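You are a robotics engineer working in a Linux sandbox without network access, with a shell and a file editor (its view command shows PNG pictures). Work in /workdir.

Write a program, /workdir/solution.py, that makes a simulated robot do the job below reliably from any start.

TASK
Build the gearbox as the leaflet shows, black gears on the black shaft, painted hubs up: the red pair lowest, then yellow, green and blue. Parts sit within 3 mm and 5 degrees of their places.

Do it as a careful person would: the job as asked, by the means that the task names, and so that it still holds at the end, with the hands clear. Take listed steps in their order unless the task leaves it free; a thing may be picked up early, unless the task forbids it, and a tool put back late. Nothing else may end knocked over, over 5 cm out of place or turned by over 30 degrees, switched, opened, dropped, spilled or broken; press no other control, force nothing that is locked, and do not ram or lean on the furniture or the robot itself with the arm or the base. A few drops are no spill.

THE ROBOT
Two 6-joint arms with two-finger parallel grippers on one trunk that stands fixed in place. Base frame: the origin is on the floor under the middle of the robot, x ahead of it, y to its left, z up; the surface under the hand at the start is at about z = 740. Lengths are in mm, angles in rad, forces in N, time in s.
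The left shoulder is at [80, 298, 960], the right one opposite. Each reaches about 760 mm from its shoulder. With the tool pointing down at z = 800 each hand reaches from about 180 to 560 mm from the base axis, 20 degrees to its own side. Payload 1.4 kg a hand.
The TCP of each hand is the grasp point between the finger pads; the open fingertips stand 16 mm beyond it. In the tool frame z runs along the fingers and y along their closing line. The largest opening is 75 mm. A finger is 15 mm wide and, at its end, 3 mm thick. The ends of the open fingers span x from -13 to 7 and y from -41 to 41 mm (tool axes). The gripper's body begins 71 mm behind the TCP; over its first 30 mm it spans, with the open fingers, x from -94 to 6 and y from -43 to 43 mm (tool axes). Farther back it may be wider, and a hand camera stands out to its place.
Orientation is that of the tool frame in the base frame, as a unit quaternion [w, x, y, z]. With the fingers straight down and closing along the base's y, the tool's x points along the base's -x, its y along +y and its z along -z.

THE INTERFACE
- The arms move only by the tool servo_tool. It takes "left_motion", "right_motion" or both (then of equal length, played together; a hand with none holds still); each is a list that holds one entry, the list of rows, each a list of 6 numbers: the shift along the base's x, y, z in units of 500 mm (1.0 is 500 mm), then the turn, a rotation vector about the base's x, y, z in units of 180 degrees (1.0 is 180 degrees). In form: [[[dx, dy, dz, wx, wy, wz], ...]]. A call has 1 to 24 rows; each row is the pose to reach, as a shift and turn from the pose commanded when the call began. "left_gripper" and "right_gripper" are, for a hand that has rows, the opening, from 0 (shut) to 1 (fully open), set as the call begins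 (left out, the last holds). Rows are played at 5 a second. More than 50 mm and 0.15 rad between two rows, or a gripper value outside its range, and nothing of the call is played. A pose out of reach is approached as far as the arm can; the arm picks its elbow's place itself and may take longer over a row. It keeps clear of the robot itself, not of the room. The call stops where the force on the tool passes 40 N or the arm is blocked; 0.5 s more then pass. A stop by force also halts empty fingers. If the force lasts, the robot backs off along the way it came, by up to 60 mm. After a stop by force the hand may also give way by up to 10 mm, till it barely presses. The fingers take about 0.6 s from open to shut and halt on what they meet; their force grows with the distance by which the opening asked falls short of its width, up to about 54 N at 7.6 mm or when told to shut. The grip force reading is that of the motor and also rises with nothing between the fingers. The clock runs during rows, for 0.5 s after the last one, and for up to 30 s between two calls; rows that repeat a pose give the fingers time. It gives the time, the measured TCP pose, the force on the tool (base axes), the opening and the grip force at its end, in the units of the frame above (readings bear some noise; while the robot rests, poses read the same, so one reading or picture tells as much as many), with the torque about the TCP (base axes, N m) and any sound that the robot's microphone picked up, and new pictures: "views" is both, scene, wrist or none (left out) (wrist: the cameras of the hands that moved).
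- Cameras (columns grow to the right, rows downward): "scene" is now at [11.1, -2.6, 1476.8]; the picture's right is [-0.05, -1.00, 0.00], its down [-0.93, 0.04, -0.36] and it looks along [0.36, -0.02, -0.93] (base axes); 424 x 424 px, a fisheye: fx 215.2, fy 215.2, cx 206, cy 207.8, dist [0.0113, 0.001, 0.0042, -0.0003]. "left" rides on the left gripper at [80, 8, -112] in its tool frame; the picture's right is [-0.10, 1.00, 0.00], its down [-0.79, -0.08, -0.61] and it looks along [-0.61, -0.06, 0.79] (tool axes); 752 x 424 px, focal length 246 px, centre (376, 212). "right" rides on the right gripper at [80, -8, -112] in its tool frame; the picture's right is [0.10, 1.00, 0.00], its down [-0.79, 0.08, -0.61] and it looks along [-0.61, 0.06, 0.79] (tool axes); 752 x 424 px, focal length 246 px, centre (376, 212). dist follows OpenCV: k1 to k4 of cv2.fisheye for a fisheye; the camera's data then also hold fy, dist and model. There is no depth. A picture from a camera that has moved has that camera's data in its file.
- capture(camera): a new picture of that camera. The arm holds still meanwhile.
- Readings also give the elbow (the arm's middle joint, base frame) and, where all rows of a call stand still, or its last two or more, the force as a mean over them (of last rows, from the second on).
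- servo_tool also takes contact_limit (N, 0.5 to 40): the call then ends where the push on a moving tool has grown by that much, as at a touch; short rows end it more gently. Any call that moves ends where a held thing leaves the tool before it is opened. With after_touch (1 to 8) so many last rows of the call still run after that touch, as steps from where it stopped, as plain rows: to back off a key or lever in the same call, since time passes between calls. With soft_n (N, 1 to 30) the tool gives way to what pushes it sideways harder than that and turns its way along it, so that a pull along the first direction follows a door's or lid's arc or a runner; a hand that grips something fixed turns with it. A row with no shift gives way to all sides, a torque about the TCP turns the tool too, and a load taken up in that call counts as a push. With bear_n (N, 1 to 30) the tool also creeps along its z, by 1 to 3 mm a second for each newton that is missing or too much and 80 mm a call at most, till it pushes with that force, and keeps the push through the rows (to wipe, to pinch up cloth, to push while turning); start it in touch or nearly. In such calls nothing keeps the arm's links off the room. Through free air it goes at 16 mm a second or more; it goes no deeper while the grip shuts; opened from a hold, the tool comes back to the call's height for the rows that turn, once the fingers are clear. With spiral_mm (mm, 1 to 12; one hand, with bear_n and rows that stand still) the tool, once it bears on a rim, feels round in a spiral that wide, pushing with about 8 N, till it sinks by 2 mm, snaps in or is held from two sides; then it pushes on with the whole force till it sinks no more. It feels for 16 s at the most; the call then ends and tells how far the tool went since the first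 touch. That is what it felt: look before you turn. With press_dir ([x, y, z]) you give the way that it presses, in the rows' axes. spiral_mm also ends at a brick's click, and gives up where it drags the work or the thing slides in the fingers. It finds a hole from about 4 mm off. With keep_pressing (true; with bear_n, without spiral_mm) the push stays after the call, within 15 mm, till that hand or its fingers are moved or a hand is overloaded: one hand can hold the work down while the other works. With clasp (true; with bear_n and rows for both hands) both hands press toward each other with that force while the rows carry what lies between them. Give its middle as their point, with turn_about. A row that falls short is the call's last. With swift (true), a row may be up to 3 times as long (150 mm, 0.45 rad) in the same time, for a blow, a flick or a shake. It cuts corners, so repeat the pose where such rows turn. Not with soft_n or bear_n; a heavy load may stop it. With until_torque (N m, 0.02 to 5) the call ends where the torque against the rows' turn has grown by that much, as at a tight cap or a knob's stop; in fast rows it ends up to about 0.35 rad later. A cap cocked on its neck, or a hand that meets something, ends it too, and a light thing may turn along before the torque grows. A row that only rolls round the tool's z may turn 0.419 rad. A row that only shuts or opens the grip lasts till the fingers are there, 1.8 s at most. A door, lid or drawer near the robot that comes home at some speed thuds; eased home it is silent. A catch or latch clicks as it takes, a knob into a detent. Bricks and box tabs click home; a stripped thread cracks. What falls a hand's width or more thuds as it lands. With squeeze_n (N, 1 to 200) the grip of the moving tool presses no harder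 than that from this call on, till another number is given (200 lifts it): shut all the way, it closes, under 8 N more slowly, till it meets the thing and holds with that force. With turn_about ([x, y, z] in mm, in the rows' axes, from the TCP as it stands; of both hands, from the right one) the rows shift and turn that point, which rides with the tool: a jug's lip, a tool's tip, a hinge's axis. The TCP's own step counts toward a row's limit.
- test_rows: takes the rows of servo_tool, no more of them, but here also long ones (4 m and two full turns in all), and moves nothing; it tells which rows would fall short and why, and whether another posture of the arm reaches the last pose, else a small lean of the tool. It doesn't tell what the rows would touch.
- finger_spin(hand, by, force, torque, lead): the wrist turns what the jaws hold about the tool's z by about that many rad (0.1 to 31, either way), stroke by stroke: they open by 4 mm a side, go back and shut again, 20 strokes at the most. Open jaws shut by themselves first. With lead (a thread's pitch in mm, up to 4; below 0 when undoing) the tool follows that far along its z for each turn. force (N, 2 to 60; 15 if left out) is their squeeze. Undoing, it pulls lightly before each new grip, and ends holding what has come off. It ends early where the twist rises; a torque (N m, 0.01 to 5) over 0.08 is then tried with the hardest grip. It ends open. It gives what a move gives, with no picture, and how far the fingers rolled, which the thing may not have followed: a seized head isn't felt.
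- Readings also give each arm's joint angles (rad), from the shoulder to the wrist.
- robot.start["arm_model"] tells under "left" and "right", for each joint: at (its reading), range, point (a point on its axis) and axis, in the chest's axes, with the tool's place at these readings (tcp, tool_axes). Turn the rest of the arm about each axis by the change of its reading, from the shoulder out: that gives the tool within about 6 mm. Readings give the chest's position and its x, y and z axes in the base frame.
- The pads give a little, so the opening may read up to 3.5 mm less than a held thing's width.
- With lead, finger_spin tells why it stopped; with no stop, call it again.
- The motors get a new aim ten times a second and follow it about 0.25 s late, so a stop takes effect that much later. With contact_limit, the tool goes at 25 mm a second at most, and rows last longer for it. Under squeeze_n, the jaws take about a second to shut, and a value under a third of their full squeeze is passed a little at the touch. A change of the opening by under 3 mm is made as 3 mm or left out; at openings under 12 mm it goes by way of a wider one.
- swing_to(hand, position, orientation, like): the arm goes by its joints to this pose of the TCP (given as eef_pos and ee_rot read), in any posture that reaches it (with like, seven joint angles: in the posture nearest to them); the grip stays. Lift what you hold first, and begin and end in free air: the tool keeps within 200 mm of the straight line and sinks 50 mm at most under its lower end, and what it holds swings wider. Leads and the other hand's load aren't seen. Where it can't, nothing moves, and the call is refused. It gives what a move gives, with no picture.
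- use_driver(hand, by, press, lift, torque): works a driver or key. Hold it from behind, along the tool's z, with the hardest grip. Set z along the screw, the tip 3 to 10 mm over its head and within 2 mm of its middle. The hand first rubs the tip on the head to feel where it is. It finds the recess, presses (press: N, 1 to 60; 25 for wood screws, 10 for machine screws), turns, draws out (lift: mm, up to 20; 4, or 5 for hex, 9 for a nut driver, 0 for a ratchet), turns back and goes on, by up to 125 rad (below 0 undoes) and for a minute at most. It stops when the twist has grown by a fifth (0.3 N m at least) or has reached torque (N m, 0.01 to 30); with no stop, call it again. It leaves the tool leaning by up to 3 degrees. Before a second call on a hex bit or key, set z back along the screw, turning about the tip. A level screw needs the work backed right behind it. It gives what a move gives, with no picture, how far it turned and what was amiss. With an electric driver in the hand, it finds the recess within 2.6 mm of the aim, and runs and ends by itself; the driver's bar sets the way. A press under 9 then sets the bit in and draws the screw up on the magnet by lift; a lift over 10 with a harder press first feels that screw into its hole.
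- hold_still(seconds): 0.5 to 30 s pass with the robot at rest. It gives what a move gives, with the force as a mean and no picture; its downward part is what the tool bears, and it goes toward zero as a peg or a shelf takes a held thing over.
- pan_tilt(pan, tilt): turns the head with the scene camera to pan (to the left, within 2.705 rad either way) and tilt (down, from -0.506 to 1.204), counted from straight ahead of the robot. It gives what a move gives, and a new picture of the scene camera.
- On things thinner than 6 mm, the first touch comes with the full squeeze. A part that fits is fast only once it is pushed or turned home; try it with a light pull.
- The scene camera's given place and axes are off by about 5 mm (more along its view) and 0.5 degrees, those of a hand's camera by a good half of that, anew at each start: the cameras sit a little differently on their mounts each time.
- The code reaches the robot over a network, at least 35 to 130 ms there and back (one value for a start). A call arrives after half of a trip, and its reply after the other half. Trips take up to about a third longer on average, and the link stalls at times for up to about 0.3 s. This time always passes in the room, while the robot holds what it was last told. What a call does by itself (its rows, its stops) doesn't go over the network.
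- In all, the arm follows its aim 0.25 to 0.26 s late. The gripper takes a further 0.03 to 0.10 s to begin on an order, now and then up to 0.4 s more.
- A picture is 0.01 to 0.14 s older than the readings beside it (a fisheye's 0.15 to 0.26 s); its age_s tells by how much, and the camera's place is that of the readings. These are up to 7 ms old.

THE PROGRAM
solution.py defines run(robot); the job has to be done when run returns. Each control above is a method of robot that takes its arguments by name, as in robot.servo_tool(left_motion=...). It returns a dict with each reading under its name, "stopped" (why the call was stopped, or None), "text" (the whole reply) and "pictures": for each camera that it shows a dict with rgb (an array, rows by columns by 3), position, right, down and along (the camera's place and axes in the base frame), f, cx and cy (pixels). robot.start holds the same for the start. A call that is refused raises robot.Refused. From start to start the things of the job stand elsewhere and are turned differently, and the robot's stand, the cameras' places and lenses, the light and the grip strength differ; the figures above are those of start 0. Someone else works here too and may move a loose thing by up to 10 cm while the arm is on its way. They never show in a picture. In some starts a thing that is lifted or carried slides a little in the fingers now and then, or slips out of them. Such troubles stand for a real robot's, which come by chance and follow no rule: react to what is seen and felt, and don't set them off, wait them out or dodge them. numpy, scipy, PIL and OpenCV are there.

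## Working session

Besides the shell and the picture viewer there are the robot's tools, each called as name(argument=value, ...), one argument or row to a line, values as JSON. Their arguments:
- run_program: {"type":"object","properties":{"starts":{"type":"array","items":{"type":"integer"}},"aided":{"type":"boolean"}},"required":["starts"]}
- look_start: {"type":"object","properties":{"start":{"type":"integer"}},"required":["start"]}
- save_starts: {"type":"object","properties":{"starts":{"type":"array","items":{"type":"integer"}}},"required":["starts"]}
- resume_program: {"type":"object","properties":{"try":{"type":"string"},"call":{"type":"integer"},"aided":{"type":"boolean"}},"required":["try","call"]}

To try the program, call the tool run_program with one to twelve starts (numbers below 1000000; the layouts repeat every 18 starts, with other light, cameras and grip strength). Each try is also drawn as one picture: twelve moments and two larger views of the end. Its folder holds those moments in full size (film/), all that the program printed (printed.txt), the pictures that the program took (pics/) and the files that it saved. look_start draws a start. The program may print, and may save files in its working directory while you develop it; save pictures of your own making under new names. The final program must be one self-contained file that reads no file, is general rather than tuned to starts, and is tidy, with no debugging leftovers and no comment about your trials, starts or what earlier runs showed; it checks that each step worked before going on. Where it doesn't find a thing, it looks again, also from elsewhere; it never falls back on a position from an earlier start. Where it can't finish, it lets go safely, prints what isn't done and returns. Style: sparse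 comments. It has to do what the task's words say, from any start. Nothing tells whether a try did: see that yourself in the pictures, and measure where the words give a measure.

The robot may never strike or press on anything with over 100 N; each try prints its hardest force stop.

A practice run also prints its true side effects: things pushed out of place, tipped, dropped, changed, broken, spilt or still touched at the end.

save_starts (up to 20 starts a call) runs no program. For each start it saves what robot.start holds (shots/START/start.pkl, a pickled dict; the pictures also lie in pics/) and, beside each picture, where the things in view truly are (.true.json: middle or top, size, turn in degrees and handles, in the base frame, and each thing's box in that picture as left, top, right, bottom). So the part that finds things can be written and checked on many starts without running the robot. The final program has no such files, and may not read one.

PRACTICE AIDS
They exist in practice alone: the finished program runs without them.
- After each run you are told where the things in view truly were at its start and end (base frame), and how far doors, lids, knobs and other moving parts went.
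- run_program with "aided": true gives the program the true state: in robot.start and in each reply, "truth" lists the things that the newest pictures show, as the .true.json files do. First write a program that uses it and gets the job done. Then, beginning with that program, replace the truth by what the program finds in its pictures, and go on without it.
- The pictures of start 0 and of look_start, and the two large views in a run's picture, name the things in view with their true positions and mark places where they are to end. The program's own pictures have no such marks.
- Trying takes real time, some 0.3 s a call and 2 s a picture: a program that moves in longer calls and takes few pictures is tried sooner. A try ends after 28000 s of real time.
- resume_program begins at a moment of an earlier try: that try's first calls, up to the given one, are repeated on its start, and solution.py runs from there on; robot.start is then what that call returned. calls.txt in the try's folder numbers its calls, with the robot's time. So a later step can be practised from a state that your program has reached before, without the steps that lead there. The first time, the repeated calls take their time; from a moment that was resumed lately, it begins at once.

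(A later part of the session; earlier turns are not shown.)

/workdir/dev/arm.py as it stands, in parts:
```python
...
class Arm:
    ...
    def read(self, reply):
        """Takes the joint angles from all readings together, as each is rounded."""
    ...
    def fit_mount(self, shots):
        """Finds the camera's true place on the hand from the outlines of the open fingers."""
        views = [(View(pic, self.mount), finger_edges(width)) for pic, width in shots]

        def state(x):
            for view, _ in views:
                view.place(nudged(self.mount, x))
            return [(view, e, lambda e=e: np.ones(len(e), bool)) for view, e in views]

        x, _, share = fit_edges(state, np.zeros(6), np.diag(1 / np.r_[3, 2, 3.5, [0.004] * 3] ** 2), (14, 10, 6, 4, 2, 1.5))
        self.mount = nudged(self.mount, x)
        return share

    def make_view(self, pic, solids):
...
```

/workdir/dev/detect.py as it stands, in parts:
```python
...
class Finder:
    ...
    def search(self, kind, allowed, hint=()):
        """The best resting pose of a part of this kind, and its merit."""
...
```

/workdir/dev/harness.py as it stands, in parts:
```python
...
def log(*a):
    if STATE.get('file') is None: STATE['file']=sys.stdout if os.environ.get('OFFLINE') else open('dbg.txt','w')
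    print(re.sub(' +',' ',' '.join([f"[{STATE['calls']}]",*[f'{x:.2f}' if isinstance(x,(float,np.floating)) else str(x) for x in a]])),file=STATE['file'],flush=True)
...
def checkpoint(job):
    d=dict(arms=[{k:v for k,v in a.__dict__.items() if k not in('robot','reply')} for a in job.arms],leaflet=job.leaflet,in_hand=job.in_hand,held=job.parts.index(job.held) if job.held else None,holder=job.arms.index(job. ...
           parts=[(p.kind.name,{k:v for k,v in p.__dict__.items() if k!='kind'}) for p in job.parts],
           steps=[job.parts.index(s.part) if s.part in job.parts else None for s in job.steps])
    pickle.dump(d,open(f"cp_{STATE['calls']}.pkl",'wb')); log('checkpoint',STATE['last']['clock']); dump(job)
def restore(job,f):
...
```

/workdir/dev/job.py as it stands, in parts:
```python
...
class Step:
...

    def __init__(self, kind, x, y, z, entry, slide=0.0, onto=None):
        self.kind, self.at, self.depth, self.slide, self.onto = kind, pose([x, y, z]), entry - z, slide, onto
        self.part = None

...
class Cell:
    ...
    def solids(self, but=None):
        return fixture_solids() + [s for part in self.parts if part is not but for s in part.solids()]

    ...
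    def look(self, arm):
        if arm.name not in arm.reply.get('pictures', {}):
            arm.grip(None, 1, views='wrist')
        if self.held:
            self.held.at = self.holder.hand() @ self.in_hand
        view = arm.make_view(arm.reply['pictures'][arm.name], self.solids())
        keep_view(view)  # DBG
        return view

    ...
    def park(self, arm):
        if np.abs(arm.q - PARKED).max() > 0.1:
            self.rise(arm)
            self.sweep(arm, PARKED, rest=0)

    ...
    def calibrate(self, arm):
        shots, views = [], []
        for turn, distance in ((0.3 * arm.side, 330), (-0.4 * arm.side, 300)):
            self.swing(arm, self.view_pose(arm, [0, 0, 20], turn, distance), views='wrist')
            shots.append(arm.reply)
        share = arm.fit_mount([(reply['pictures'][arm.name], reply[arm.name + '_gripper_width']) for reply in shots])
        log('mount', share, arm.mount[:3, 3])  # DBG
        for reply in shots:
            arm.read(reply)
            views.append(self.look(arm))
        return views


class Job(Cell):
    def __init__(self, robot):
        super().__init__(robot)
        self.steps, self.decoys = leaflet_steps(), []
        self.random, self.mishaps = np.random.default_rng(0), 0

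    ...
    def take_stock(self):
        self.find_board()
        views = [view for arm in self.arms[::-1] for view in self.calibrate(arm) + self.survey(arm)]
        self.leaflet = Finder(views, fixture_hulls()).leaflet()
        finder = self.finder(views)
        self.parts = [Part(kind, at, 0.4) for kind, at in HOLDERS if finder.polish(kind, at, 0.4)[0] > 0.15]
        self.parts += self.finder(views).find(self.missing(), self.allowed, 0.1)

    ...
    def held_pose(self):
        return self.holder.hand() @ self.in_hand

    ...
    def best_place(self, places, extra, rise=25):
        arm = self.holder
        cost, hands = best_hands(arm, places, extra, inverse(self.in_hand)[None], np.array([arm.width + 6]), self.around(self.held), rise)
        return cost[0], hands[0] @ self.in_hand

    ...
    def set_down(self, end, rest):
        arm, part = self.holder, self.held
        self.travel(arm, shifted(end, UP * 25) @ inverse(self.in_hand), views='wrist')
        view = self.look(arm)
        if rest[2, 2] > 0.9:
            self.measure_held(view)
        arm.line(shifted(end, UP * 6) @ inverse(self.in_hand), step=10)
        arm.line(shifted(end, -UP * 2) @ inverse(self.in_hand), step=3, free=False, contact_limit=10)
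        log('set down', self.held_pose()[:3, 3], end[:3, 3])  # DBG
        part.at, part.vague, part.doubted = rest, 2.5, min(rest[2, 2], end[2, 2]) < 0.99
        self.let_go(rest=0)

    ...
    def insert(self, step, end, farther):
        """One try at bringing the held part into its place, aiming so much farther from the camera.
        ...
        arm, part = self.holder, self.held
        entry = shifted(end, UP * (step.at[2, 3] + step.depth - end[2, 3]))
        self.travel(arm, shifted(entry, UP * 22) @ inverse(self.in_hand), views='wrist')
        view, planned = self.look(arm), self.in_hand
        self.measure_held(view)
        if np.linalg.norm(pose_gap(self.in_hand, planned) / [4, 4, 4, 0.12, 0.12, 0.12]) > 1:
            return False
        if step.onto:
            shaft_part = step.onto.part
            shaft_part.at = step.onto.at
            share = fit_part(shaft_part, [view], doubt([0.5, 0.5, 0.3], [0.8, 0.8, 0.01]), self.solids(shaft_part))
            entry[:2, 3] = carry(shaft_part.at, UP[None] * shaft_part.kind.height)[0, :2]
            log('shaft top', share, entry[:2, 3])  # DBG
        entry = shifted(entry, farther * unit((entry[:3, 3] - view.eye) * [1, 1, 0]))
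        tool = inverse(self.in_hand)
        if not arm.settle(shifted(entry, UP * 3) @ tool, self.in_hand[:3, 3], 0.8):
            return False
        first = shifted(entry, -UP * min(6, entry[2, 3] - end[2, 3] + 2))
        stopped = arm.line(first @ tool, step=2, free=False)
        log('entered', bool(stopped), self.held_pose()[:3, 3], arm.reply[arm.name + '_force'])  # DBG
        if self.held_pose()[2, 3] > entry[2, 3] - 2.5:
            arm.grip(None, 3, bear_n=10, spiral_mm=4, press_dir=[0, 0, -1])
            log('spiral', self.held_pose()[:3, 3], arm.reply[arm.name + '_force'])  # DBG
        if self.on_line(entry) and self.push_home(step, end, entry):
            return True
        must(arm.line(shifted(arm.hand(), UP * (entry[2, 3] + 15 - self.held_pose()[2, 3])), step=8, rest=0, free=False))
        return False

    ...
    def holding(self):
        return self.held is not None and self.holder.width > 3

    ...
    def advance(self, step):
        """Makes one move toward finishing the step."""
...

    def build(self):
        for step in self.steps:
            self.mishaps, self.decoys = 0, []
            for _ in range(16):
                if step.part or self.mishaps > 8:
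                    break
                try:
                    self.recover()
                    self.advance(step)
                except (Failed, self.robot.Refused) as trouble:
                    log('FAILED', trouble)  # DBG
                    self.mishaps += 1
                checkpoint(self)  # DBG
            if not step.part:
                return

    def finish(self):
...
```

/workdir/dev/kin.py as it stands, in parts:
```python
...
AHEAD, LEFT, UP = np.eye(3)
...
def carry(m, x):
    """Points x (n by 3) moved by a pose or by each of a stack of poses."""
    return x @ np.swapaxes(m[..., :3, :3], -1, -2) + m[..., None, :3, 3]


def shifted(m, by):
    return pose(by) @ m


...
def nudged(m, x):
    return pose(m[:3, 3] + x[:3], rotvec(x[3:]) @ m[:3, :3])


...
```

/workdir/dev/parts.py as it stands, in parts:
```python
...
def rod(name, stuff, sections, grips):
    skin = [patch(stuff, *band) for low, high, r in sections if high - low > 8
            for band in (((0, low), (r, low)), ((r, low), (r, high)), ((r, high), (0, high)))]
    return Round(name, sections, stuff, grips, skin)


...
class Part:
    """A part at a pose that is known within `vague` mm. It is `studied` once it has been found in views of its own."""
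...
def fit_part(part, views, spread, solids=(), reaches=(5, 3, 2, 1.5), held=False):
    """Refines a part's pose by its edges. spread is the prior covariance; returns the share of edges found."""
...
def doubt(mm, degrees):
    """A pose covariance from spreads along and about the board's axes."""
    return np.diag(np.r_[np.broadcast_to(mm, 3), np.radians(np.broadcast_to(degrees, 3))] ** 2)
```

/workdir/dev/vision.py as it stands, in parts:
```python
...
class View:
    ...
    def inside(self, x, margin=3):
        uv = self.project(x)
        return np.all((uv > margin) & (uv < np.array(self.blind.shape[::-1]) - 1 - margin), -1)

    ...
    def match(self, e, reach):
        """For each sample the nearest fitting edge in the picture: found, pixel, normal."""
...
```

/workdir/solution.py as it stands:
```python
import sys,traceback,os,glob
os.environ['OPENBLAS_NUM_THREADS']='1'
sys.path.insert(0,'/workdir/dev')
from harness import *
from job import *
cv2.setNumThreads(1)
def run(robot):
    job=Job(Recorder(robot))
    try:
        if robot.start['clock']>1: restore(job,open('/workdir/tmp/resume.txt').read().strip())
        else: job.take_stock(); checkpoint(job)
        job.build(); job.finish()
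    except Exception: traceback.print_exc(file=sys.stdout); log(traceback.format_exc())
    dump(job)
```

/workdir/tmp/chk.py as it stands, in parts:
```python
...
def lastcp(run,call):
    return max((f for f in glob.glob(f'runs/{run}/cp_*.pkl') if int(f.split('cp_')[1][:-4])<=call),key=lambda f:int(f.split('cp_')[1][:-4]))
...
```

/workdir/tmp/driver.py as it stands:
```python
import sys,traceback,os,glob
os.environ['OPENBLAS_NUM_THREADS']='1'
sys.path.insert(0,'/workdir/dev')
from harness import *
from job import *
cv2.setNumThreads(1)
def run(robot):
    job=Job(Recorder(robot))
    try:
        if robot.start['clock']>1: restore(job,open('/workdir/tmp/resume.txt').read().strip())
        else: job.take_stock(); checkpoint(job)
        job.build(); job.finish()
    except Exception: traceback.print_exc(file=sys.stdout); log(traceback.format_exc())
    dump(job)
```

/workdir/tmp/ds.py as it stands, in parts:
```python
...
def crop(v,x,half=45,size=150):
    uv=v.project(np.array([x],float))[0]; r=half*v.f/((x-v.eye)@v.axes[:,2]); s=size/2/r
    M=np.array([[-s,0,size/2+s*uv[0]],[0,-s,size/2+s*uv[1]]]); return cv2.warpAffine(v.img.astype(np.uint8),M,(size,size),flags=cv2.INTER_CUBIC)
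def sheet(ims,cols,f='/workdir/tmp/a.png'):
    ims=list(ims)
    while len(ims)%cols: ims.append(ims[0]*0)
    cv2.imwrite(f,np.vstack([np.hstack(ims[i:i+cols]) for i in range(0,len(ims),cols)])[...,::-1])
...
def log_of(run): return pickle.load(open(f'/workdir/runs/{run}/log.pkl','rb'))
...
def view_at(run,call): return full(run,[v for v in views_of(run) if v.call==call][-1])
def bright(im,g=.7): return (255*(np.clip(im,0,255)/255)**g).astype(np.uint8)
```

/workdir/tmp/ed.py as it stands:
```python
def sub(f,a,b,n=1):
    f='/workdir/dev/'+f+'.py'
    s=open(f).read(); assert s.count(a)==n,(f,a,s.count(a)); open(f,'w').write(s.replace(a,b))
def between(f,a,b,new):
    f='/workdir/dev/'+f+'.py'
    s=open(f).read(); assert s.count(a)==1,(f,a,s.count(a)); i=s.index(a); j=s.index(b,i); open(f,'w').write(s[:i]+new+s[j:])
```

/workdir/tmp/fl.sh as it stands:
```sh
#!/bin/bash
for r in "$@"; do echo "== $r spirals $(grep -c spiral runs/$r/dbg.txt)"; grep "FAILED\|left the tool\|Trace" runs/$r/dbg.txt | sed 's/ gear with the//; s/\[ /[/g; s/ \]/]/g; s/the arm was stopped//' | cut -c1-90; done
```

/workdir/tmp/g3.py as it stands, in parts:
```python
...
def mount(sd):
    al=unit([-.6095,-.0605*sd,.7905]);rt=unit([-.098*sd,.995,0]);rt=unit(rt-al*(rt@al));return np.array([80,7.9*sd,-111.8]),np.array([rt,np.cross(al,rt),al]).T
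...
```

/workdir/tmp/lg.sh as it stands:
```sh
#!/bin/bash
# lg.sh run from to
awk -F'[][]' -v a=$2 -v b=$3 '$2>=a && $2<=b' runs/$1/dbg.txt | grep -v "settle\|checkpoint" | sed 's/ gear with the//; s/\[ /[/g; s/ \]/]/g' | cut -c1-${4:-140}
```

```bash
cd /workdir; cat > tmp/build.py <<'E'
import re,ast,sys
HEAD='''"""Builds the gearbox from the loose parts on the board.

The hand cameras locate themselves on the board and its housing, find the parts, and check each one once it is in.
Lengths are in mm, angles in rad.
"""
import cv2
import numpy as np
from scipy.spatial.transform import Rotation as Rot
'''
TITLES=dict(kin='Poses and kinematics',vision='Cameras and the board',arm='One arm',parts='The parts',detect='Finding parts',plan='Choosing grasps',job='The job')
out=[HEAD]
for name,title in TITLES.items():
    L=[l for l in open(f'/workdir/dev/{name}.py').read().split('\n') if not l.endswith('# DBG') and not re.match(r'(import|from) ',l)]
    out.append(f'\n# ---- {title} ----\n\n'+'\n'.join(L).strip('\n')+'\n')
src='\n'.join(out)
src=re.sub(r'\n{4,}','\n\n\n',src)
tree=ast.parse(src)
open(sys.argv[1] if len(sys.argv)>1 else '/workdir/solution.py','w').write(src)
names=[n.id for n in ast.walk(tree) if isinstance(n,ast.Name) and isinstance(n.ctx,ast.Load)]+[n.attr for n in ast.walk(tree) if isinstance(n,ast.Attribute) and isinstance(n.ctx,ast.Load)]
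for n in ast.walk(tree):
    if isinstance(n,(ast.FunctionDef,ast.ClassDef)) and n.name not in names and n.name not in('run','__init__'): print('unused',n.name)
    if isinstance(n,ast.Attribute) and isinstance(n.ctx,ast.Store) and n.attr not in names: print('unused attr',n.attr)
    if isinstance(n,ast.FunctionDef):
        loads={m.id for m in ast.walk(n) if isinstance(m,ast.Name) and isinstance(m.ctx,ast.Load)}
        for m in ast.walk(n):
            if isinstance(m,ast.Name) and isinstance(m.ctx,ast.Store) and m.id not in loads and m.id!='_': print('unused local',n.name,m.id)
for n in tree.body:
    if isinstance(n,ast.Assign):
        for m in ast.walk(n):
            if isinstance(m,ast.Name) and isinstance(m.ctx,ast.Store) and m.id not in names: print('unused global',m.id)
for w in ('log(','STATE','truth','keep_view','checkpoint'):
    for l in src.split('\n'):
        if re.search(r'(?<![.\w])'+re.escape(w),l): print('leftover',l)
print(src.count('\n'),'lines; longest',max(map(len,src.split('\n'))))
E
cat >> dev/job.py <<'E'


def run(robot):
    cv2.setNumThreads(1)
    job = Job(robot)
    try:
        job.take_stock()
        job.build()
    except (Failed, robot.Refused) as trouble:
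        print('Stopped early:', trouble)
    job.finish()
E
python3 tmp/build.py tmp/final.py
```

```text
unused local __init__ free
unused local __init__ free
unused local explain free
unused local explain free
unused local calibrate share
unused local insert stopped
unused local insert part
unused local insert share
1742 lines; longest 150
```

```bash
cd /workdir; grep -h "mount" runs/02[34]_*/dbg.txt | awk '{printf "%s ",$3}'; echo; grep -h "view.*share" runs/02[34]_*/dbg.txt | awk '{print $6}' | sort -n | head -30 | paste -sd' '; grep -h "shaft top" runs/02[34]_*/dbg.txt | awk '{print $4}' | sort -n | awk '{a[NR]=$1} END {print a[1],a[int(NR*.05)],a[int(NR*.25)],a[int(NR*.5)],NR}'; grep -h "entered" runs/024_*/dbg.txt | wc -l;  grep -B3 -A3 -h "spiral" runs/024_*/dbg.txt | grep "entered\|spiral\|down" | cut -c1-90
```

```text
0.93 0.89 0.90 0.95 0.93 0.88 0.92 0.97 0.94 0.90 0.94 0.74 0.97 0.73 0.90 0.93 0.93 0.95 0.92 0.96 0.87 0.95 0.92 0.88 0.94 0.71 0.96 0.72 0.96 0.91 0.92 0.93 
0.56 0.59 0.60 0.60 0.60 0.62 0.62 0.62 0.62 0.62 0.63 0.63 0.64 0.65 0.65 0.65 0.65 0.65 0.65 0.65 0.65 0.65 0.65 0.65 0.65 0.66 0.66 0.66 0.66 0.66
0.19 0.28 0.47 0.54 158
138
[50] entered False [ 0.18 -21.21 27.57] [-1.1, 1.9, 5.6]
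[51] spiral [ 1.62 -22.51 27.15] [-2.4, 1.9, 10.8]
[52] down False [ 0.62 -21.53 24.94] end 26.00 [-6.5, -1.3, 9.3]
[57] entered False [ 4.07 -20.4 29.21] [-0.9, -0.8, 3.6]
[58] spiral [ 2.54 -22.54 25.35] [0.9, 3.6, 6.4]
[59] down False [ 0.91 -22.39 25. ] end 26.00 [-2.6, 0.9, 7.8]
[364] entered False [51.22 -1.26 32.43] [0.1, -0.3, -1.3]
[365] spiral [51.37 -1.23 14. ] [-1.2, 1.5, 9.7]
[366] down False [51.03 -1.11 12.31] end 14.30 [-2.6, 1.1, 13.0]
[416] entered False [ -0.22 -74.57 88.95] [-6.4, -3.5, 11.8]
[417] spiral [ -1.56 -76.04 80.66] [-1.8, -1.3, 1.2]
[418] down False [ -1.38 -75.29 81.1 ] end 81.00 [-5.4, -3.2, 6.1]
[316] entered False [48.59 -0.81 34.07] [-1.9, -0.8, 11.9]
[317] spiral [53.53 1.33 16.02] [-0.9, -0.2, 4.4]
[318] down False [52.94 1.07 16.21] end 14.30 [-2.9, -1.6, 1.8]
[35] entered False [ 0.7 20.69 28.77] [-7.0, -3.2, 9.7]
[36] spiral [-0.57 19.21 23.87] [-1.2, -1.1, 6.3]
[37] down False [-0.4 20.42 24.7 ] end 26.00 [-2.7, -0.4, 1.6]
[334] entered False [47.13 -2.49 32.29] [-2.2, -0.2, 12.3]
[335] spiral [52.37 -0.67 14.08] [-2.2, -0.1, 2.2]
[336] down False [51.44 0.32 14.59] end 14.30 [2.1, 1.0, 5.9]
[353] entered False [-0.7 73.75 88.39] [-1.5, 0.1, 7.8]
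[354] spiral [-1.4 72.88 80.44] [-2.9, -0.8, 5.6]
[355] down False [-1.05 73.1 80.52] end 81.00 [-4.1, -2.4, 6.7]
[69] entered False [ -1. -22.14 29.21] [1.4, -0.7, 11.7]
[70] spiral [ -0.93 -17.93 24.68] [-3.1, -5.0, 9.1]
[71] down False [ -0.29 -17.63 25.29] end 26.00 [-3.9, -3.5, 7.7]
```

```bash
cd /workdir/tmp; python3 - <<'E'
from ed import *
sub('arm',"""        self.mount = nudged(self.mount, x)
        return share
""","""        if share > 0.4:
            self.mount = nudged(self.mount, x)
""")
sub('job',"""        share = arm.fit_mount([(reply['pictures'][arm.name], reply[arm.name + '_gripper_width']) for reply in shots])
        log('mount', share, arm.mount[:3, 3])  # DBG
""","""        arm.fit_mount([(reply['pictures'][arm.name], reply[arm.name + '_gripper_width']) for reply in shots])
""")
sub('job',"""        arm, part = self.holder, self.held
        entry = shifted(end""","""        arm = self.holder
        entry = shifted(end""")
between('job',"            shaft_part = step.onto.part","        entry = shifted(entry, farther","""            rod = Part(step.onto.kind, step.onto.at)
            if fit_part(rod, [view], doubt([0.5, 0.5, 0.3], [0.8, 0.8, 0.01]), self.solids(step.onto.part)) > 0.15:
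                step.onto.part.at, entry[:2, 3] = rod.at, carry(rod.at, UP[None] * rod.kind.height)[0, :2]
            log('shaft top', entry[:2, 3])  # DBG
""".replace('rod','spindle'))
sub('job',"        if self.held_pose()[2, 3] > entry[2, 3] - 2.5:\n","        if stopped or self.held_pose()[2, 3] > entry[2, 3] - 2.5:\n")
sub('job',"        self.random, self.mishaps = np.random.default_rng(0), 0","        self.random, self.mishaps, self.trouble = np.random.default_rng(0), 0, None")
between('job',"    def build(self):","def run(robot):",'''    def attempt(self, *actions):
        """Tells whether the actions ran through."""
        try:
            for action in actions:
                action()
            return True
        except (Failed, self.robot.Refused) as trouble:
            log('FAILED', trouble)  # DBG
            self.mishaps, self.trouble = self.mishaps + 1, trouble
            return False

    def build(self):
        if not self.parts and not any(self.attempt(self.take_stock) for _ in range(3)):
            return
        checkpoint(self)  # DBG
        for step in self.steps:
            self.mishaps, self.decoys = 0, []
            for _ in range(16):
                if not step.part and self.mishaps < 9:
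                    self.attempt(self.recover, lambda: self.advance(step))
                    checkpoint(self)  # DBG
            if not step.part:
                return

    def finish(self):
        undone = [step.kind.name for step in self.steps if not step.part]
        print(f'Not fitted ({self.trouble}): ' + ', '.join(undone) if undone else 'The gearbox is built.')
        for _ in range(3):
            if self.holding():
                self.attempt(self.put_aside)
        for arm in self.arms:
            if not any(self.attempt(lambda: self.park(arm)) for _ in range(3)):
                print(f'The {arm.name} arm could not be parked: {self.trouble}')


''')
s=open('/workdir/dev/job.py').read(); i=s.index('def run(robot):')
open('/workdir/dev/job.py','w').write(s[:i]+'''def run(robot):
    cv2.setNumThreads(1)
    job = Job(robot)
    try:
        job.build()
    except (ArithmeticError, LookupError, ValueError) as error:
        job.trouble = error
    job.finish()
''')
s=open('/workdir/tmp/driver.py').read().replace("        else: job.take_stock(); checkpoint(job)\n","")
open('/workdir/tmp/driver.py','w').write(s)
E
cd ..; cp tmp/driver.py solution.py; python3 tmp/build.py tmp/final.py
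```

```text
unused local __init__ free
unused local __init__ free
unused local explain free
unused local explain free
1748 lines; longest 150
```

run_program(
  starts=[27,39,40,41,43,46,47,52],
  aided=true,
)

```text
start 27: the program ran to its end; ended at 917 s after 386 calls; force stops 0; side effects: none; picture: runs/025_start27/film.png
truly, at the start (base frame, mm): ball bearing middle [415.0, 136.0, 759.0], turned 14.0 degrees; main shaft middle [624.0, 110.0, 804.0], turned -90.0 degrees; dowel pin middle [475.0, 139.0, 765.0], turned -99.0 degrees; ball bearing middle [395.0, -376.0, 759.0], turned -1.0 degrees; output shaft middle [624.0, -190.0, 801.0], turned -90.0 degrees; dowel pin middle [400.0, -72.0, 765.0], turned -159.0 degrees; smallest black gear middle [302.0, 192.0, 746.0], turned 88.0 degrees; largest silver gear middle [580.0, -434.0, 760.0], turned -148.0 degrees; small black gear middle [347.0, 28.0, 760.0], turned -15.0 degrees; large silver gear middle [402.0, -208.0, 760.0], turned 168.0 degrees; large black gear middle [601.0, 293.0, 760.0], turned -18.0 degrees; small silver gear middle [564.0, -230.0, 760.0], turned -138.0 degrees; largest black gear middle [572.0, 217.0, 760.0], turned 20.0 degrees; smallest silver gear middle [659.0, -77.0, 760.0], turned -7.0 degrees; shift drum middle [490.0, -381.0, 799.0], turned 66.0 degrees; end plate middle [459.0, 311.0, 770.0], turned 0.0 degrees
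truly, at the end (base frame, mm): ball bearing middle [519.0, -19.0, 783.0], turned -129.0 degrees; main shaft middle [519.0, -19.0, 818.0], turned -111.0 degrees; dowel pin middle [519.0, 34.0, 846.0], turned -104.0 degrees; output shaft middle [519.0, -61.0, 815.0], turned -79.0 degrees; dowel pin middle [519.0, -114.0, 846.0], turned -169.0 degrees; smallest black gear middle [519.0, -19.0, 795.0], turned -76.0 degrees; largest silver gear middle [519.0, -61.0, 795.0], turned -74.0 degrees; small black gear middle [519.0, -19.0, 808.0], turned -28.0 degrees; large silver gear middle [519.0, -61.0, 808.0], turned -148.0 degrees; large black gear middle [519.0, -19.0, 821.0], turned -70.0 degrees; small silver gear middle [519.0, -60.0, 821.0], turned -91.0 degrees; largest black gear middle [519.0, -18.0, 834.0], turned -6.0 degrees; smallest silver gear middle [519.0, -60.0, 834.0], turned 4.0 degrees; shift drum middle [569.0, -40.0, 814.0], turned 125.0 degrees; end plate middle [540.0, -40.0, 851.0], turned -90.0 degrees
The gearbox is built.

start 39: the program ran to its end; ended at 991 s after 421 calls; force stops 0; side effects: none; picture: runs/025_start39/film.png
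truly, at the start (base frame, mm): ball bearing middle [515.0, 299.0, 759.0], turned -179.0 degrees; main shaft middle [624.0, 210.0, 804.0], turned -90.0 degrees; dowel pin middle [529.0, 250.0, 765.0], turned -44.0 degrees; ball bearing middle [505.0, -291.0, 759.0], turned 168.0 degrees; output shaft middle [624.0, -90.0, 801.0], turned -90.0 degrees; smallest black gear middle [306.0, 303.0, 746.0], turned 93.0 degrees; largest silver gear middle [391.0, -40.0, 760.0], turned 51.0 degrees; small black gear middle [582.0, 229.0, 760.0], turned 73.0 degrees; large silver gear middle [517.0, -144.0, 760.0], turned 173.0 degrees; large black gear middle [347.0, 125.0, 760.0], turned -72.0 degrees; small silver gear middle [326.0, -148.0, 755.0], turned 171.0 degrees; largest black gear middle [406.0, 140.0, 760.0], turned 91.0 degrees; smallest silver gear middle [628.0, -229.0, 760.0], turned 2.0 degrees; shift drum middle [391.0, -228.0, 799.0], turned -23.0 degrees; end plate middle [459.0, 411.0, 770.0], turned 0.0 degrees
truly, at the end (base frame, mm): main shaft middle [519.0, 81.0, 818.0], turned -110.0 degrees; dowel pin middle [519.0, 134.0, 846.0], turned -55.0 degrees; output shaft middle [519.0, 39.0, 815.0], turned -70.0 degrees; dowel pin middle [519.0, -14.0, 846.0], turned 57.0 degrees; largest silver gear middle [519.0, 38.0, 795.0], turned 83.0 degrees; small black gear middle [519.0, 80.0, 808.0], turned 21.0 degrees; large silver gear middle [519.0, 38.0, 808.0], turned -125.0 degrees; large black gear middle [519.0, 81.0, 821.0], turned -84.0 degrees; small silver gear middle [520.0, 38.0, 821.0], turned -140.0 degrees; largest black gear middle [519.0, 81.0, 834.0], turned 75.0 degrees; smallest silver gear middle [520.0, 38.0, 834.0], turned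 23.0 degrees; shift drum middle [569.0, 60.0, 814.0], turned 6.0 degrees; end plate middle [540.0, 60.0, 851.0], turned -90.0 degrees
The gearbox is built.

start 40: the program ran to its end; ended at 1167 s after 531 calls; force stops 0; side effects: none; picture: runs/025_start40/film.png
truly, at the start (base frame, mm): ball bearing middle [520.0, 231.0, 759.0], turned -176.0 degrees; main shaft middle [674.0, 160.0, 804.0], turned -90.0 degrees; thrust washer middle [674.0, 235.0, 763.0], turned -90.0 degrees; dowel pin middle [407.0, 211.0, 765.0], turned -169.0 degrees; ball bearing middle [382.0, -4.0, 755.0], turned -179.0 degrees; output shaft middle [674.0, -140.0, 801.0], turned -90.0 degrees; thrust washer middle [674.0, -215.0, 763.0], turned -90.0 degrees; dowel pin middle [454.0, 19.0, 765.0], turned 35.0 degrees; smallest black gear middle [437.0, 278.0, 760.0], turned 83.0 degrees; largest silver gear middle [524.0, -339.0, 760.0], turned -42.0 degrees; small black gear middle [709.0, 372.0, 760.0], turned 76.0 degrees; large silver gear middle [384.0, -242.0, 759.0], turned -26.0 degrees; large black gear middle [544.0, 167.0, 760.0], turned 47.0 degrees; small silver gear middle [624.0, -296.0, 760.0], turned 60.0 degrees; largest black gear middle [410.0, 96.0, 760.0], turned -117.0 degrees; smallest silver gear middle [734.0, -351.0, 754.0], turned 105.0 degrees
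truly, at the end (base frame, mm): ball bearing middle [570.0, 31.0, 783.0], turned -167.0 degrees; main shaft middle [570.0, 32.0, 818.0], turned -108.0 degrees; dowel pin middle [570.0, 84.0, 847.0], turned -168.0 degrees; output shaft middle [569.0, -11.0, 815.0], turned -79.0 degrees; dowel pin middle [569.0, -64.0, 847.0], turned 31.0 degrees; smallest black gear middle [570.0, 31.0, 795.0], turned 70.0 degrees; largest silver gear middle [569.0, -11.0, 795.0], turned 25.0 degrees; small black gear middle [569.0, 32.0, 808.0], turned 58.0 degrees; large silver gear middle [569.0, -11.0, 808.0], turned 19.0 degrees; large black gear middle [570.0, 32.0, 821.0], turned 42.0 degrees; small silver gear middle [569.0, -11.0, 821.0], turned 105.0 degrees; largest black gear middle [570.0, 32.0, 834.0], turned -115.0 degrees; smallest silver gear middle [569.0, -11.0, 834.0], turned 150.0 degrees; shift drum middle [619.0, 10.0, 817.0], turned -13.0 degrees; end plate middle [591.0, 11.0, 851.0], turned -90.0 degrees
The gearbox is built.

start 41: the program ran to its end; ended at 1118 s after 465 calls; force stops 0; side effects: none; picture: runs/025_start41/film.png
truly, at the start (base frame, mm): ball bearing middle [463.0, 134.0, 759.0], turned 35.0 degrees; main shaft middle [624.0, 110.0, 804.0], turned -90.0 degrees; thrust washer middle [624.0, 185.0, 763.0], turned -90.0 degrees; dowel pin middle [390.0, 232.0, 765.0], turned -126.0 degrees; ball bearing middle [516.0, -388.0, 759.0], turned 55.0 degrees; output shaft middle [624.0, -190.0, 801.0], turned -90.0 degrees; thrust washer middle [624.0, -265.0, 763.0], turned -90.0 degrees; dowel pin middle [641.0, -55.0, 765.0], turned 174.0 degrees; smallest black gear middle [584.0, 140.0, 760.0], turned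 -179.0 degrees; largest silver gear middle [342.0, -196.0, 760.0], turned 18.0 degrees; small black gear middle [331.0, 22.0, 755.0], turned -35.0 degrees; large silver gear middle [370.0, -357.0, 760.0], turned -147.0 degrees; large black gear middle [534.0, 128.0, 760.0], turned -102.0 degrees; small silver gear middle [644.0, -422.0, 760.0], turned -93.0 degrees; largest black gear middle [343.0, 100.0, 760.0], turned -42.0 degrees; smallest silver gear middle [334.0, -73.0, 758.0], turned 153.0 degrees
truly, at the end (base frame, mm): ball bearing middle [519.0, -19.0, 783.0], turned -120.0 degrees; main shaft middle [520.0, -19.0, 818.0], turned -100.0 degrees; dowel pin middle [519.0, 34.0, 846.0], turned -139.0 degrees; output shaft middle [519.0, -61.0, 815.0], turned -72.0 degrees; dowel pin middle [519.0, -114.0, 846.0], turned 133.0 degrees; smallest black gear middle [520.0, -19.0, 795.0], turned 137.0 degrees; largest silver gear middle [519.0, -60.0, 795.0], turned 60.0 degrees; small black gear middle [520.0, -19.0, 808.0], turned -138.0 degrees; large silver gear middle [519.0, -61.0, 808.0], turned -67.0 degrees; large black gear middle [520.0, -19.0, 821.0], turned -132.0 degrees; small silver gear middle [519.0, -61.0, 821.0], turned -30.0 degrees; largest black gear middle [520.0, -19.0, 834.0], turned -126.0 degrees; smallest silver gear middle [519.0, -61.0, 834.0], turned 173.0 degrees; shift drum middle [570.0, -40.0, 814.0], turned -31.0 degrees; end plate middle [541.0, -40.0, 851.0], turned -90.0 degrees
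The gearbox is built.

start 43: the program ran to its end; ended at 827 s after 373 calls; force stops 0; side effects: none; picture: runs/025_start43/film.png
truly, at the start (base frame, mm): ball bearing middle [451.0, 159.0, 759.0], turned -22.0 degrees; main shaft middle [624.0, 110.0, 804.0], turned -90.0 degrees; thrust washer middle [624.0, 185.0, 763.0], turned -90.0 degrees; dowel pin middle [360.0, 244.0, 765.0], turned 156.0 degrees; ball bearing middle [463.0, -261.0, 759.0], turned -93.0 degrees; output shaft middle [624.0, -190.0, 801.0], turned -90.0 degrees; dowel pin middle [425.0, -95.0, 765.0], turned -162.0 degrees; smallest black gear middle [585.0, 312.0, 760.0], turned -62.0 degrees; largest silver gear middle [447.0, -339.0, 760.0], turned -81.0 degrees; small black gear middle [576.0, 117.0, 760.0], turned 64.0 degrees; large silver gear middle [346.0, -280.0, 760.0], turned 69.0 degrees; large black gear middle [569.0, 221.0, 760.0], turned 52.0 degrees; small silver gear middle [556.0, -389.0, 760.0], turned -113.0 degrees; largest black gear middle [386.0, 46.0, 760.0], turned 61.0 degrees; smallest silver gear middle [424.0, -185.0, 760.0], turned 119.0 degrees; shift drum middle [576.0, -197.0, 799.0], turned -151.0 degrees
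truly, at the end (base frame, mm): ball bearing middle [519.0, -19.0, 783.0], turned -48.0 degrees; main shaft middle [519.0, -19.0, 818.0], turned -110.0 degrees; dowel pin middle [519.0, 34.0, 846.0], turned 144.0 degrees; output shaft middle [519.0, -61.0, 815.0], turned -70.0 degrees; dowel pin middle [519.0, -114.0, 846.0], turned -175.0 degrees; smallest black gear middle [519.0, -19.0, 795.0], turned -121.0 degrees; largest silver gear middle [519.0, -61.0, 795.0], turned -12.0 degrees; small black gear middle [519.0, -19.0, 808.0], turned 21.0 degrees; large silver gear middle [519.0, -61.0, 808.0], turned 138.0 degrees; large black gear middle [519.0, -19.0, 821.0], turned 18.0 degrees; small silver gear middle [519.0, -61.0, 821.0], turned -51.0 degrees; largest black gear middle [519.0, -19.0, 834.0], turned 60.0 degrees; smallest silver gear middle [519.0, -61.0, 834.0], turned 147.0 degrees; shift drum middle [569.0, -40.0, 814.0], turned -115.0 degrees; end plate middle [540.0, -40.0, 851.0], turned -90.0 degrees
The gearbox is built.

start 46: the program ran to its end; ended at 886 s after 379 calls; force stops 0; side effects: none; picture: runs/025_start46/film.png
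truly, at the start (base frame, mm): ball bearing middle [402.0, 126.0, 759.0], turned 80.0 degrees; main shaft middle [624.0, 10.0, 804.0], turned -90.0 degrees; ball bearing middle [343.0, -302.0, 759.0], turned 134.0 degrees; output shaft middle [624.0, -290.0, 801.0], turned -90.0 degrees; thrust washer middle [624.0, -365.0, 763.0], turned -90.0 degrees; dowel pin middle [552.0, -401.0, 765.0], turned -172.0 degrees; smallest black gear middle [343.0, 137.0, 760.0], turned -127.0 degrees; largest silver gear middle [549.0, -538.0, 760.0], turned 171.0 degrees; small black gear middle [331.0, 88.0, 755.0], turned -165.0 degrees; large silver gear middle [496.0, -314.0, 760.0], turned -141.0 degrees; large black gear middle [340.0, 36.0, 760.0], turned 178.0 degrees; small silver gear middle [527.0, -451.0, 760.0], turned -4.0 degrees; largest black gear middle [653.0, -55.0, 760.0], turned 91.0 degrees; smallest silver gear middle [386.0, -152.0, 760.0], turned 72.0 degrees; shift drum middle [467.0, -457.0, 799.0], turned 81.0 degrees; end plate middle [459.0, 211.0, 770.0], turned 0.0 degrees
truly, at the end (base frame, mm): ball bearing middle [519.0, -119.0, 783.0], turned 27.0 degrees; main shaft middle [519.0, -119.0, 818.0], turned -100.0 degrees; dowel pin middle [519.0, -66.0, 846.0], turned -55.0 degrees; output shaft middle [519.0, -161.0, 815.0], turned -70.0 degrees; dowel pin middle [519.0, -214.0, 846.0], turned -155.0 degrees; smallest black gear middle [519.0, -119.0, 795.0], turned -131.0 degrees; largest silver gear middle [519.0, -161.0, 795.0], turned -103.0 degrees; small black gear middle [519.0, -119.0, 808.0], turned -108.0 degrees; large silver gear middle [519.0, -161.0, 808.0], turned -69.0 degrees; large black gear middle [519.0, -119.0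, 821.0], turned 170.0 degrees; small silver gear middle [519.0, -161.0, 821.0], turned 86.0 degrees; largest black gear middle [519.0, -119.0, 834.0], turned 113.0 degrees; smallest silver gear middle [519.0, -161.0, 834.0], turned 118.0 degrees; shift drum middle [569.0, -140.0, 814.0], turned 126.0 degrees; end plate middle [540.0, -140.0, 851.0], turned -90.0 degrees; gearbox board middle [504.0, -140.0, 758.0], turned -90.0 degrees
The gearbox is built.

start 47: the program ran to its end; ended at 1019 s after 444 calls; force stops 0; side effects: none; picture: runs/025_start47/film.png
truly, at the start (base frame, mm): ball bearing middle [551.0, 193.0, 759.0], turned -103.0 degrees; main shaft middle [624.0, 110.0, 804.0], turned -90.0 degrees; dowel pin middle [558.0, 148.0, 765.0], turned 84.0 degrees; ball bearing middle [334.0, -241.0, 756.0], turned 60.0 degrees; output shaft middle [624.0, -190.0, 801.0], turned -90.0 degrees; dowel pin middle [582.0, -435.0, 765.0], turned 156.0 degrees; smallest black gear middle [371.0, 173.0, 760.0], turned -164.0 degrees; largest silver gear middle [331.0, -326.0, 758.0], turned -127.0 degrees; small black gear middle [470.0, 241.0, 760.0], turned -94.0 degrees; large silver gear middle [331.0, -146.0, 757.0], turned -27.0 degrees; large black gear middle [605.0, 361.0, 760.0], turned 100.0 degrees; small silver gear middle [637.0, -429.0, 760.0], turned -172.0 degrees; largest black gear middle [459.0, 183.0, 760.0], turned -120.0 degrees; smallest silver gear middle [473.0, -384.0, 760.0], turned 83.0 degrees; shift drum middle [541.0, -392.0, 799.0], turned 25.0 degrees; end plate middle [459.0, 311.0, 770.0], turned 0.0 degrees
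truly, at the end (base frame, mm): ball bearing middle [520.0, -19.0, 783.0], turned -130.0 degrees; main shaft middle [519.0, -19.0, 818.0], turned -110.0 degrees; dowel pin middle [519.0, 34.0, 846.0], turned 71.0 degrees; output shaft middle [518.0, -61.0, 815.0], turned -71.0 degrees; dowel pin middle [519.0, -114.0, 846.0], turned -175.0 degrees; smallest black gear middle [520.0, -19.0, 795.0], turned 132.0 degrees; largest silver gear middle [518.0, -61.0, 795.0], turned -70.0 degrees; small black gear middle [520.0, -19.0, 808.0], turned -120.0 degrees; large silver gear middle [518.0, -61.0, 808.0], turned 31.0 degrees; large black gear middle [519.0, -19.0, 821.0], turned 40.0 degrees; small silver gear middle [518.0, -61.0, 821.0], turned -119.0 degrees; largest black gear middle [519.0, -19.0, 834.0], turned -140.0 degrees; smallest silver gear middle [518.0, -61.0, 834.0], turned 144.0 degrees; shift drum middle [569.0, -40.0, 814.0], turned 83.0 degrees; end plate middle [540.0, -41.0, 851.0], turned -90.0 degrees
The gearbox is built.

start 52: the program ran to its end; ended at 867 s after 378 calls; force stops 0; side effects: none; picture: runs/025_start52/film.png
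truly, at the start (base frame, mm): ball bearing middle [465.0, 181.0, 759.0], turned -166.0 degrees; main shaft middle [624.0, 110.0, 804.0], turned -90.0 degrees; dowel pin middle [581.0, 280.0, 765.0], turned 22.0 degrees; ball bearing middle [363.0, -138.0, 759.0], turned -150.0 degrees; output shaft middle [624.0, -190.0, 801.0], turned -90.0 degrees; dowel pin middle [543.0, -394.0, 765.0], turned 111.0 degrees; smallest black gear middle [653.0, 295.0, 760.0], turned -46.0 degrees; largest silver gear middle [528.0, -247.0, 760.0], turned 64.0 degrees; small black gear middle [538.0, 197.0, 760.0], turned -141.0 degrees; large silver gear middle [391.0, -51.0, 760.0], turned -24.0 degrees; large black gear middle [386.0, 129.0, 760.0], turned -28.0 degrees; small silver gear middle [565.0, -344.0, 760.0], turned 5.0 degrees; largest black gear middle [548.0, 135.0, 760.0], turned 41.0 degrees; smallest silver gear middle [420.0, -215.0, 760.0], turned -11.0 degrees; shift drum middle [675.0, -344.0, 785.0], turned 73.0 degrees; end plate middle [459.0, 311.0, 770.0], turned 0.0 degrees
truly, at the end (base frame, mm): ball bearing middle [519.0, -19.0, 783.0], turned 165.0 degrees; main shaft middle [519.0, -19.0, 818.0], turned -110.0 degrees; dowel pin middle [520.0, 34.0, 846.0], turned -1.0 degrees; output shaft middle [519.0, -61.0, 815.0], turned -70.0 degrees; dowel pin middle [519.0, -114.0, 846.0], turned 139.0 degrees; smallest black gear middle [519.0, -19.0, 795.0], turned -98.0 degrees; largest silver gear middle [519.0, -61.0, 795.0], turned 125.0 degrees; small black gear middle [519.0, -19.0, 808.0], turned 177.0 degrees; large silver gear middle [519.0, -61.0, 808.0], turned 9.0 degrees; large black gear middle [519.0, -19.0, 821.0], turned -44.0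 degrees; small silver gear middle [519.0, -61.0, 821.0], turned 66.0 degrees; largest black gear middle [519.0, -19.0, 834.0], turned 23.0 degrees; smallest silver gear middle [519.0, -61.0, 834.0], turned 22.0 degrees; shift drum middle [569.0, -40.0, 814.0], turned 116.0 degrees; end plate middle [541.0, -41.0, 851.0], turned -90.0 degrees
The gearbox is built.
```

```bash
cd /workdir; tmp/fl.sh $(cd runs; ls -d 025_*); grep -n "=====" runs/025_start40/dbg.txt | tail -9 | cut -c1-80; c=$(grep "===== shift drum" runs/025_start40/dbg.txt | tail -1 | tr -d '[]' | cut -d' ' -f1); tmp/lg.sh 025_start40 $c 540 120 | grep -v "view\|sight"
```

```text
== 025_start27 spirals 0
== 025_start39 spirals 1
== 025_start40 spirals 1
[139] STOPPED stopped in row 6 (right hand): the held thing left the tool; the commanded p
[139] FAILED  (stopped in row 6 (right hand): the held thing left the tool; the commanded 
[166] FAILED the black yellow hub has moved
[216] STOPPED stopped in row 5 (right hand): the held thing left the tool; the commanded p
[216] FAILED  (stopped in row 5 (right hand): the held thing left the tool; the commanded 
[248] STOPPED stopped in row 6 (left hand): the held thing left the tool; the commanded po
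[248] FAILED  (stopped in row 6 (left hand): the held thing left the tool; the commanded p
[333] STOPPED stopped in row 8 (right hand): the held thing left the tool; the commanded p
[333] FAILED  (stopped in row 8 (right hand): the held thing left the tool; the commanded 
[405] STOPPED stopped in row 6 (right hand): the held thing left the tool; the commanded p
[405] FAILED  (stopped in row 6 (right hand): the held thing left the tool; the commanded 
[429] FAILED the shift drum has moved
== 025_start41 spirals 3
[23] STOPPED stopped in row 6 (left hand): the held thing left the tool; the commanded pos
[23] FAILED  (stopped in row 6 (left hand): the held thing left the tool; the commanded po
[271] STOPPED stopped in row 1 (right hand): the held thing left the tool; the commanded p
[271] FAILED  (stopped in row 1 (right hand): the held thing left the tool; the commanded 
== 025_start43 spirals 1
== 025_start46 spirals 0
[37] FAILED the ball bearing has moved
== 025_start47 spirals 1
[182] FAILED the black yellow hub has moved
== 025_start52 spirals 0
354:[379] ===== thrust washer [ 105. -225. 9.] 0.00
371:[395] ===== shift drum [-109.33 -198.36 45.13] 0.13
382:[410] ===== shift drum [ 66.34 -177.34 13.58] 90.05
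396:[427] ===== shift drum [-120. -324. 45.5] 0.00
401:[429] ===== shift drum [-120. -324. 45.5] 0.00
416:[445] ===== shift drum [ -36. -192. 45.5] 0.00
434:[466] ===== dowel pin [-162.35 200.95 10.88] 0.04
452:[488] ===== dowel pin [-115.13 8.96 11.04] 0.01
468:[505] ===== end plate [-60. 330. 14.] 0.00
[445] ===== shift drum [-36. -192. 45.5] 0.00
[445] plan right cost 1.83 pick 0.18 pitch 45.00 width 28 own 0.59 via None
[451] gripped 27.10 28 [-0.22 0.14 -0.19]
[451] truth at grip [-0.3 0.1 -0.6] [180]
[455] in hand 0.46 tilt 1.09 slid 3.50 share 0.55 [0.88 0.58 0.36] [-0.11 -0.06 0.]
[455] truth in hand [-1.2 -0.9 3.] [179]
[463] entered False [50.68 1.03 28.88] [-0.7, -0.3, 0.2]
[464] down False [52.02 1.68 14.09] end 14.30 [-1.4, -1.6, 7.0]
[466] placed 0.58 0.04 1
[466] truth placed [0.2 0. 2.7] [180]
[466] ===== dowel pin [-162.35 200.95 10.88] 0.04
[466] plan left cost 0.38 pick 0.08 pitch 30.00 width 8 own 0.11 via None
[473] gripped 6.40 8 [1.19 -0.04 0.08]
[473] truth at grip [1.4 -0.6 -0.3] [0]
[477] in hand 0.72 tilt 0.25 slid 0.00 share 0.58 [0.22 0.09 0.08] [-0.08 0.03 0.]
[477] truth in hand [0.9 -0.3 -1.1] [0]
[485] entered False [-0.56 73.92 83.69] [-3.5, 1.4, -1.1]
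[486] down False [-0.93 73.55 81.] end 81.00 [-2.6, 0.6, 5.0]
[488] placed 0.62 0.88 1
[488] truth placed [0. 0. -0.5] [0]
[488] ===== dowel pin [-115.13 8.96 11.04] 0.01
[488] plan right cost 0.38 pick 0.08 pitch 30.00 width 8 own 0.11 via None
[494] gripped 6.40 8 [0.34 0.81 -0.93]
[494] truth at grip [0.9 0.3 -0.5] [0]
[498] in hand 0.98 tilt 0.76 slid 0.00 share 0.46 [0.03 -0.03 -0.07] [0.11 0.04 -0.]
[498] truth in hand [2.1 0.8 -1.1] [1]
[502] entered False [-1.58 -74.81 85.93] [0.8, 0.7, 0.7]
[503] down False [-1.29 -74.76 80.56] end 81.00 [-6.3, -1.4, 6.9]
[505] placed 0.62 0.82 1
[505] truth placed [1. 0. -0.5] [0]
[505] ===== end plate [-60. 330. 14.] 0.00
[505] plan left cost 3.87 pick 0.46 pitch 40.00 width 24 own 0.77 via None
[513] gripped 23.10 24 [-0.25 0.11 -0.19]
[516] in hand 0.70 tilt 1.12 slid 0.00 share 0.78 [-0.94 0.15 -0.19] [-0.22 0.21 -0.11]
[524] entered False [2.61 -0.4 114.59] [-0.4, -0.2, -0.4]
[525] spiral [2.36 2.22 83.76] [-1.6, 0.1, 10.1]
[526] down False [1.89 1.4 86.15] end 89.80 [-4.7, 3.1, 10.2]
[527] down False [1.78 1.22 84.73] end 89.80 [-4.5, 1.8, 15.5]
[529] placed 0.72 0.40 1
```

```bash
cd /workdir; tmp/lg.sh 025_start40 405 446 120 | grep -v "view\|sight"; cat > tmp/t.py <<'E'
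import sys; sys.path.insert(0,'/workdir/tmp')
from chk import *
run='025_start40'; ims=[]
job=Job(R); restore(job,lastcp(run,400))
for c in (397,398,412,413,414,415,446,447):
    try: v=view_at(run,c)
    except Exception: continue
    T=[t for _,_,r in log_of(run)[:c+1] for t in r.get('truth') or [] if t['name']=='shift drum'][-1]; x=T['centre']-STATE['origin']
    if v.inside(x[None])[0]: ims.append(bright(crop(v,x,55,300)))
sheet(ims[:8],4)
E
python3 tmp/t.py
```

```text
[405] STOPPED stopped in row 6 (right hand): the held thing left the tool; the commanded pose is now the measured one 89
[405] FAILED the arm was stopped (stopped in row 6 (right hand): the held thing left the tool; the commanded pose is now
[410] found shift drum 0.82 [66.34 -177.34 13.58] 90.05
[410] ===== shift drum [66.34 -177.34 13.58] 90.05
[413] believed 0.85 0.61 [66.02 -178.04 13.51] 89.57
[413] search 0.86 [67.32 -175.97 13.64] 90.69 90:0.86/0.60
[413] truth studied [-2.3 -3. -0.1] [90]
[413] plan right cost 4.61 pick 0.30 pitch -45.00 width 28 own 0.09 via [0. 0. 1. -120. -324. 0.]
[418] gripped 26.60 28 [-0.5 0.97 0.35]
[418] truth at grip [-2.3 -1.9 -0.4] [89]
[423] in hand 0.66 tilt 1.89 slid 0.00 share 0.53 [-0.18 0.08 0.05] [-0.04 0.09 -0.]
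[423] truth in hand [0.4 0.8 2.7] [178]
[425] set down [-118.5 -325.53 -2.] [-120. -324. 0.]
[427] ===== shift drum [-120. -324. 45.5] 0.00
[427] plan right cost 1.31 pick 0.18 pitch 45.00 width 28 own 0.33 via None
[429] FAILED the shift drum has moved
[429] ===== shift drum [-120. -324. 45.5] 0.00
[432] believed -0.82 0.05 [-120. -324. 45.5] 0.00
[432] search 0.93 [-118.95 -265.53 14.37] 89.49 90:0.93/0.53
[432] truth studied [1. 1.5 -0.9] [90]
[432] plan right cost 5.03 pick 0.23 pitch 60.00 width 28 own 0.27 via [0. 0. 1. -36. -192. 0.]
[437] gripped 27.10 28 [-0.51 -0.6 0.17]
[437] truth at grip [0.9 -0.2 -0.5] [90]
[441] in hand 0.65 tilt 2.40 slid 0.00 share 0.64 [0.89 0.27 -0.16] [-0.13 -0.03 0.01]
[441] truth in hand [1.1 0.4 -1.2] [177]
[443] set down [-34.07 -190.26 0.43] [-36. -192. -0.]
[445] ===== shift drum [-36. -192. 45.5] 0.00
[445] plan right cost 1.83 pick 0.18 pitch 45.00 width 28 own 0.59 via None
```

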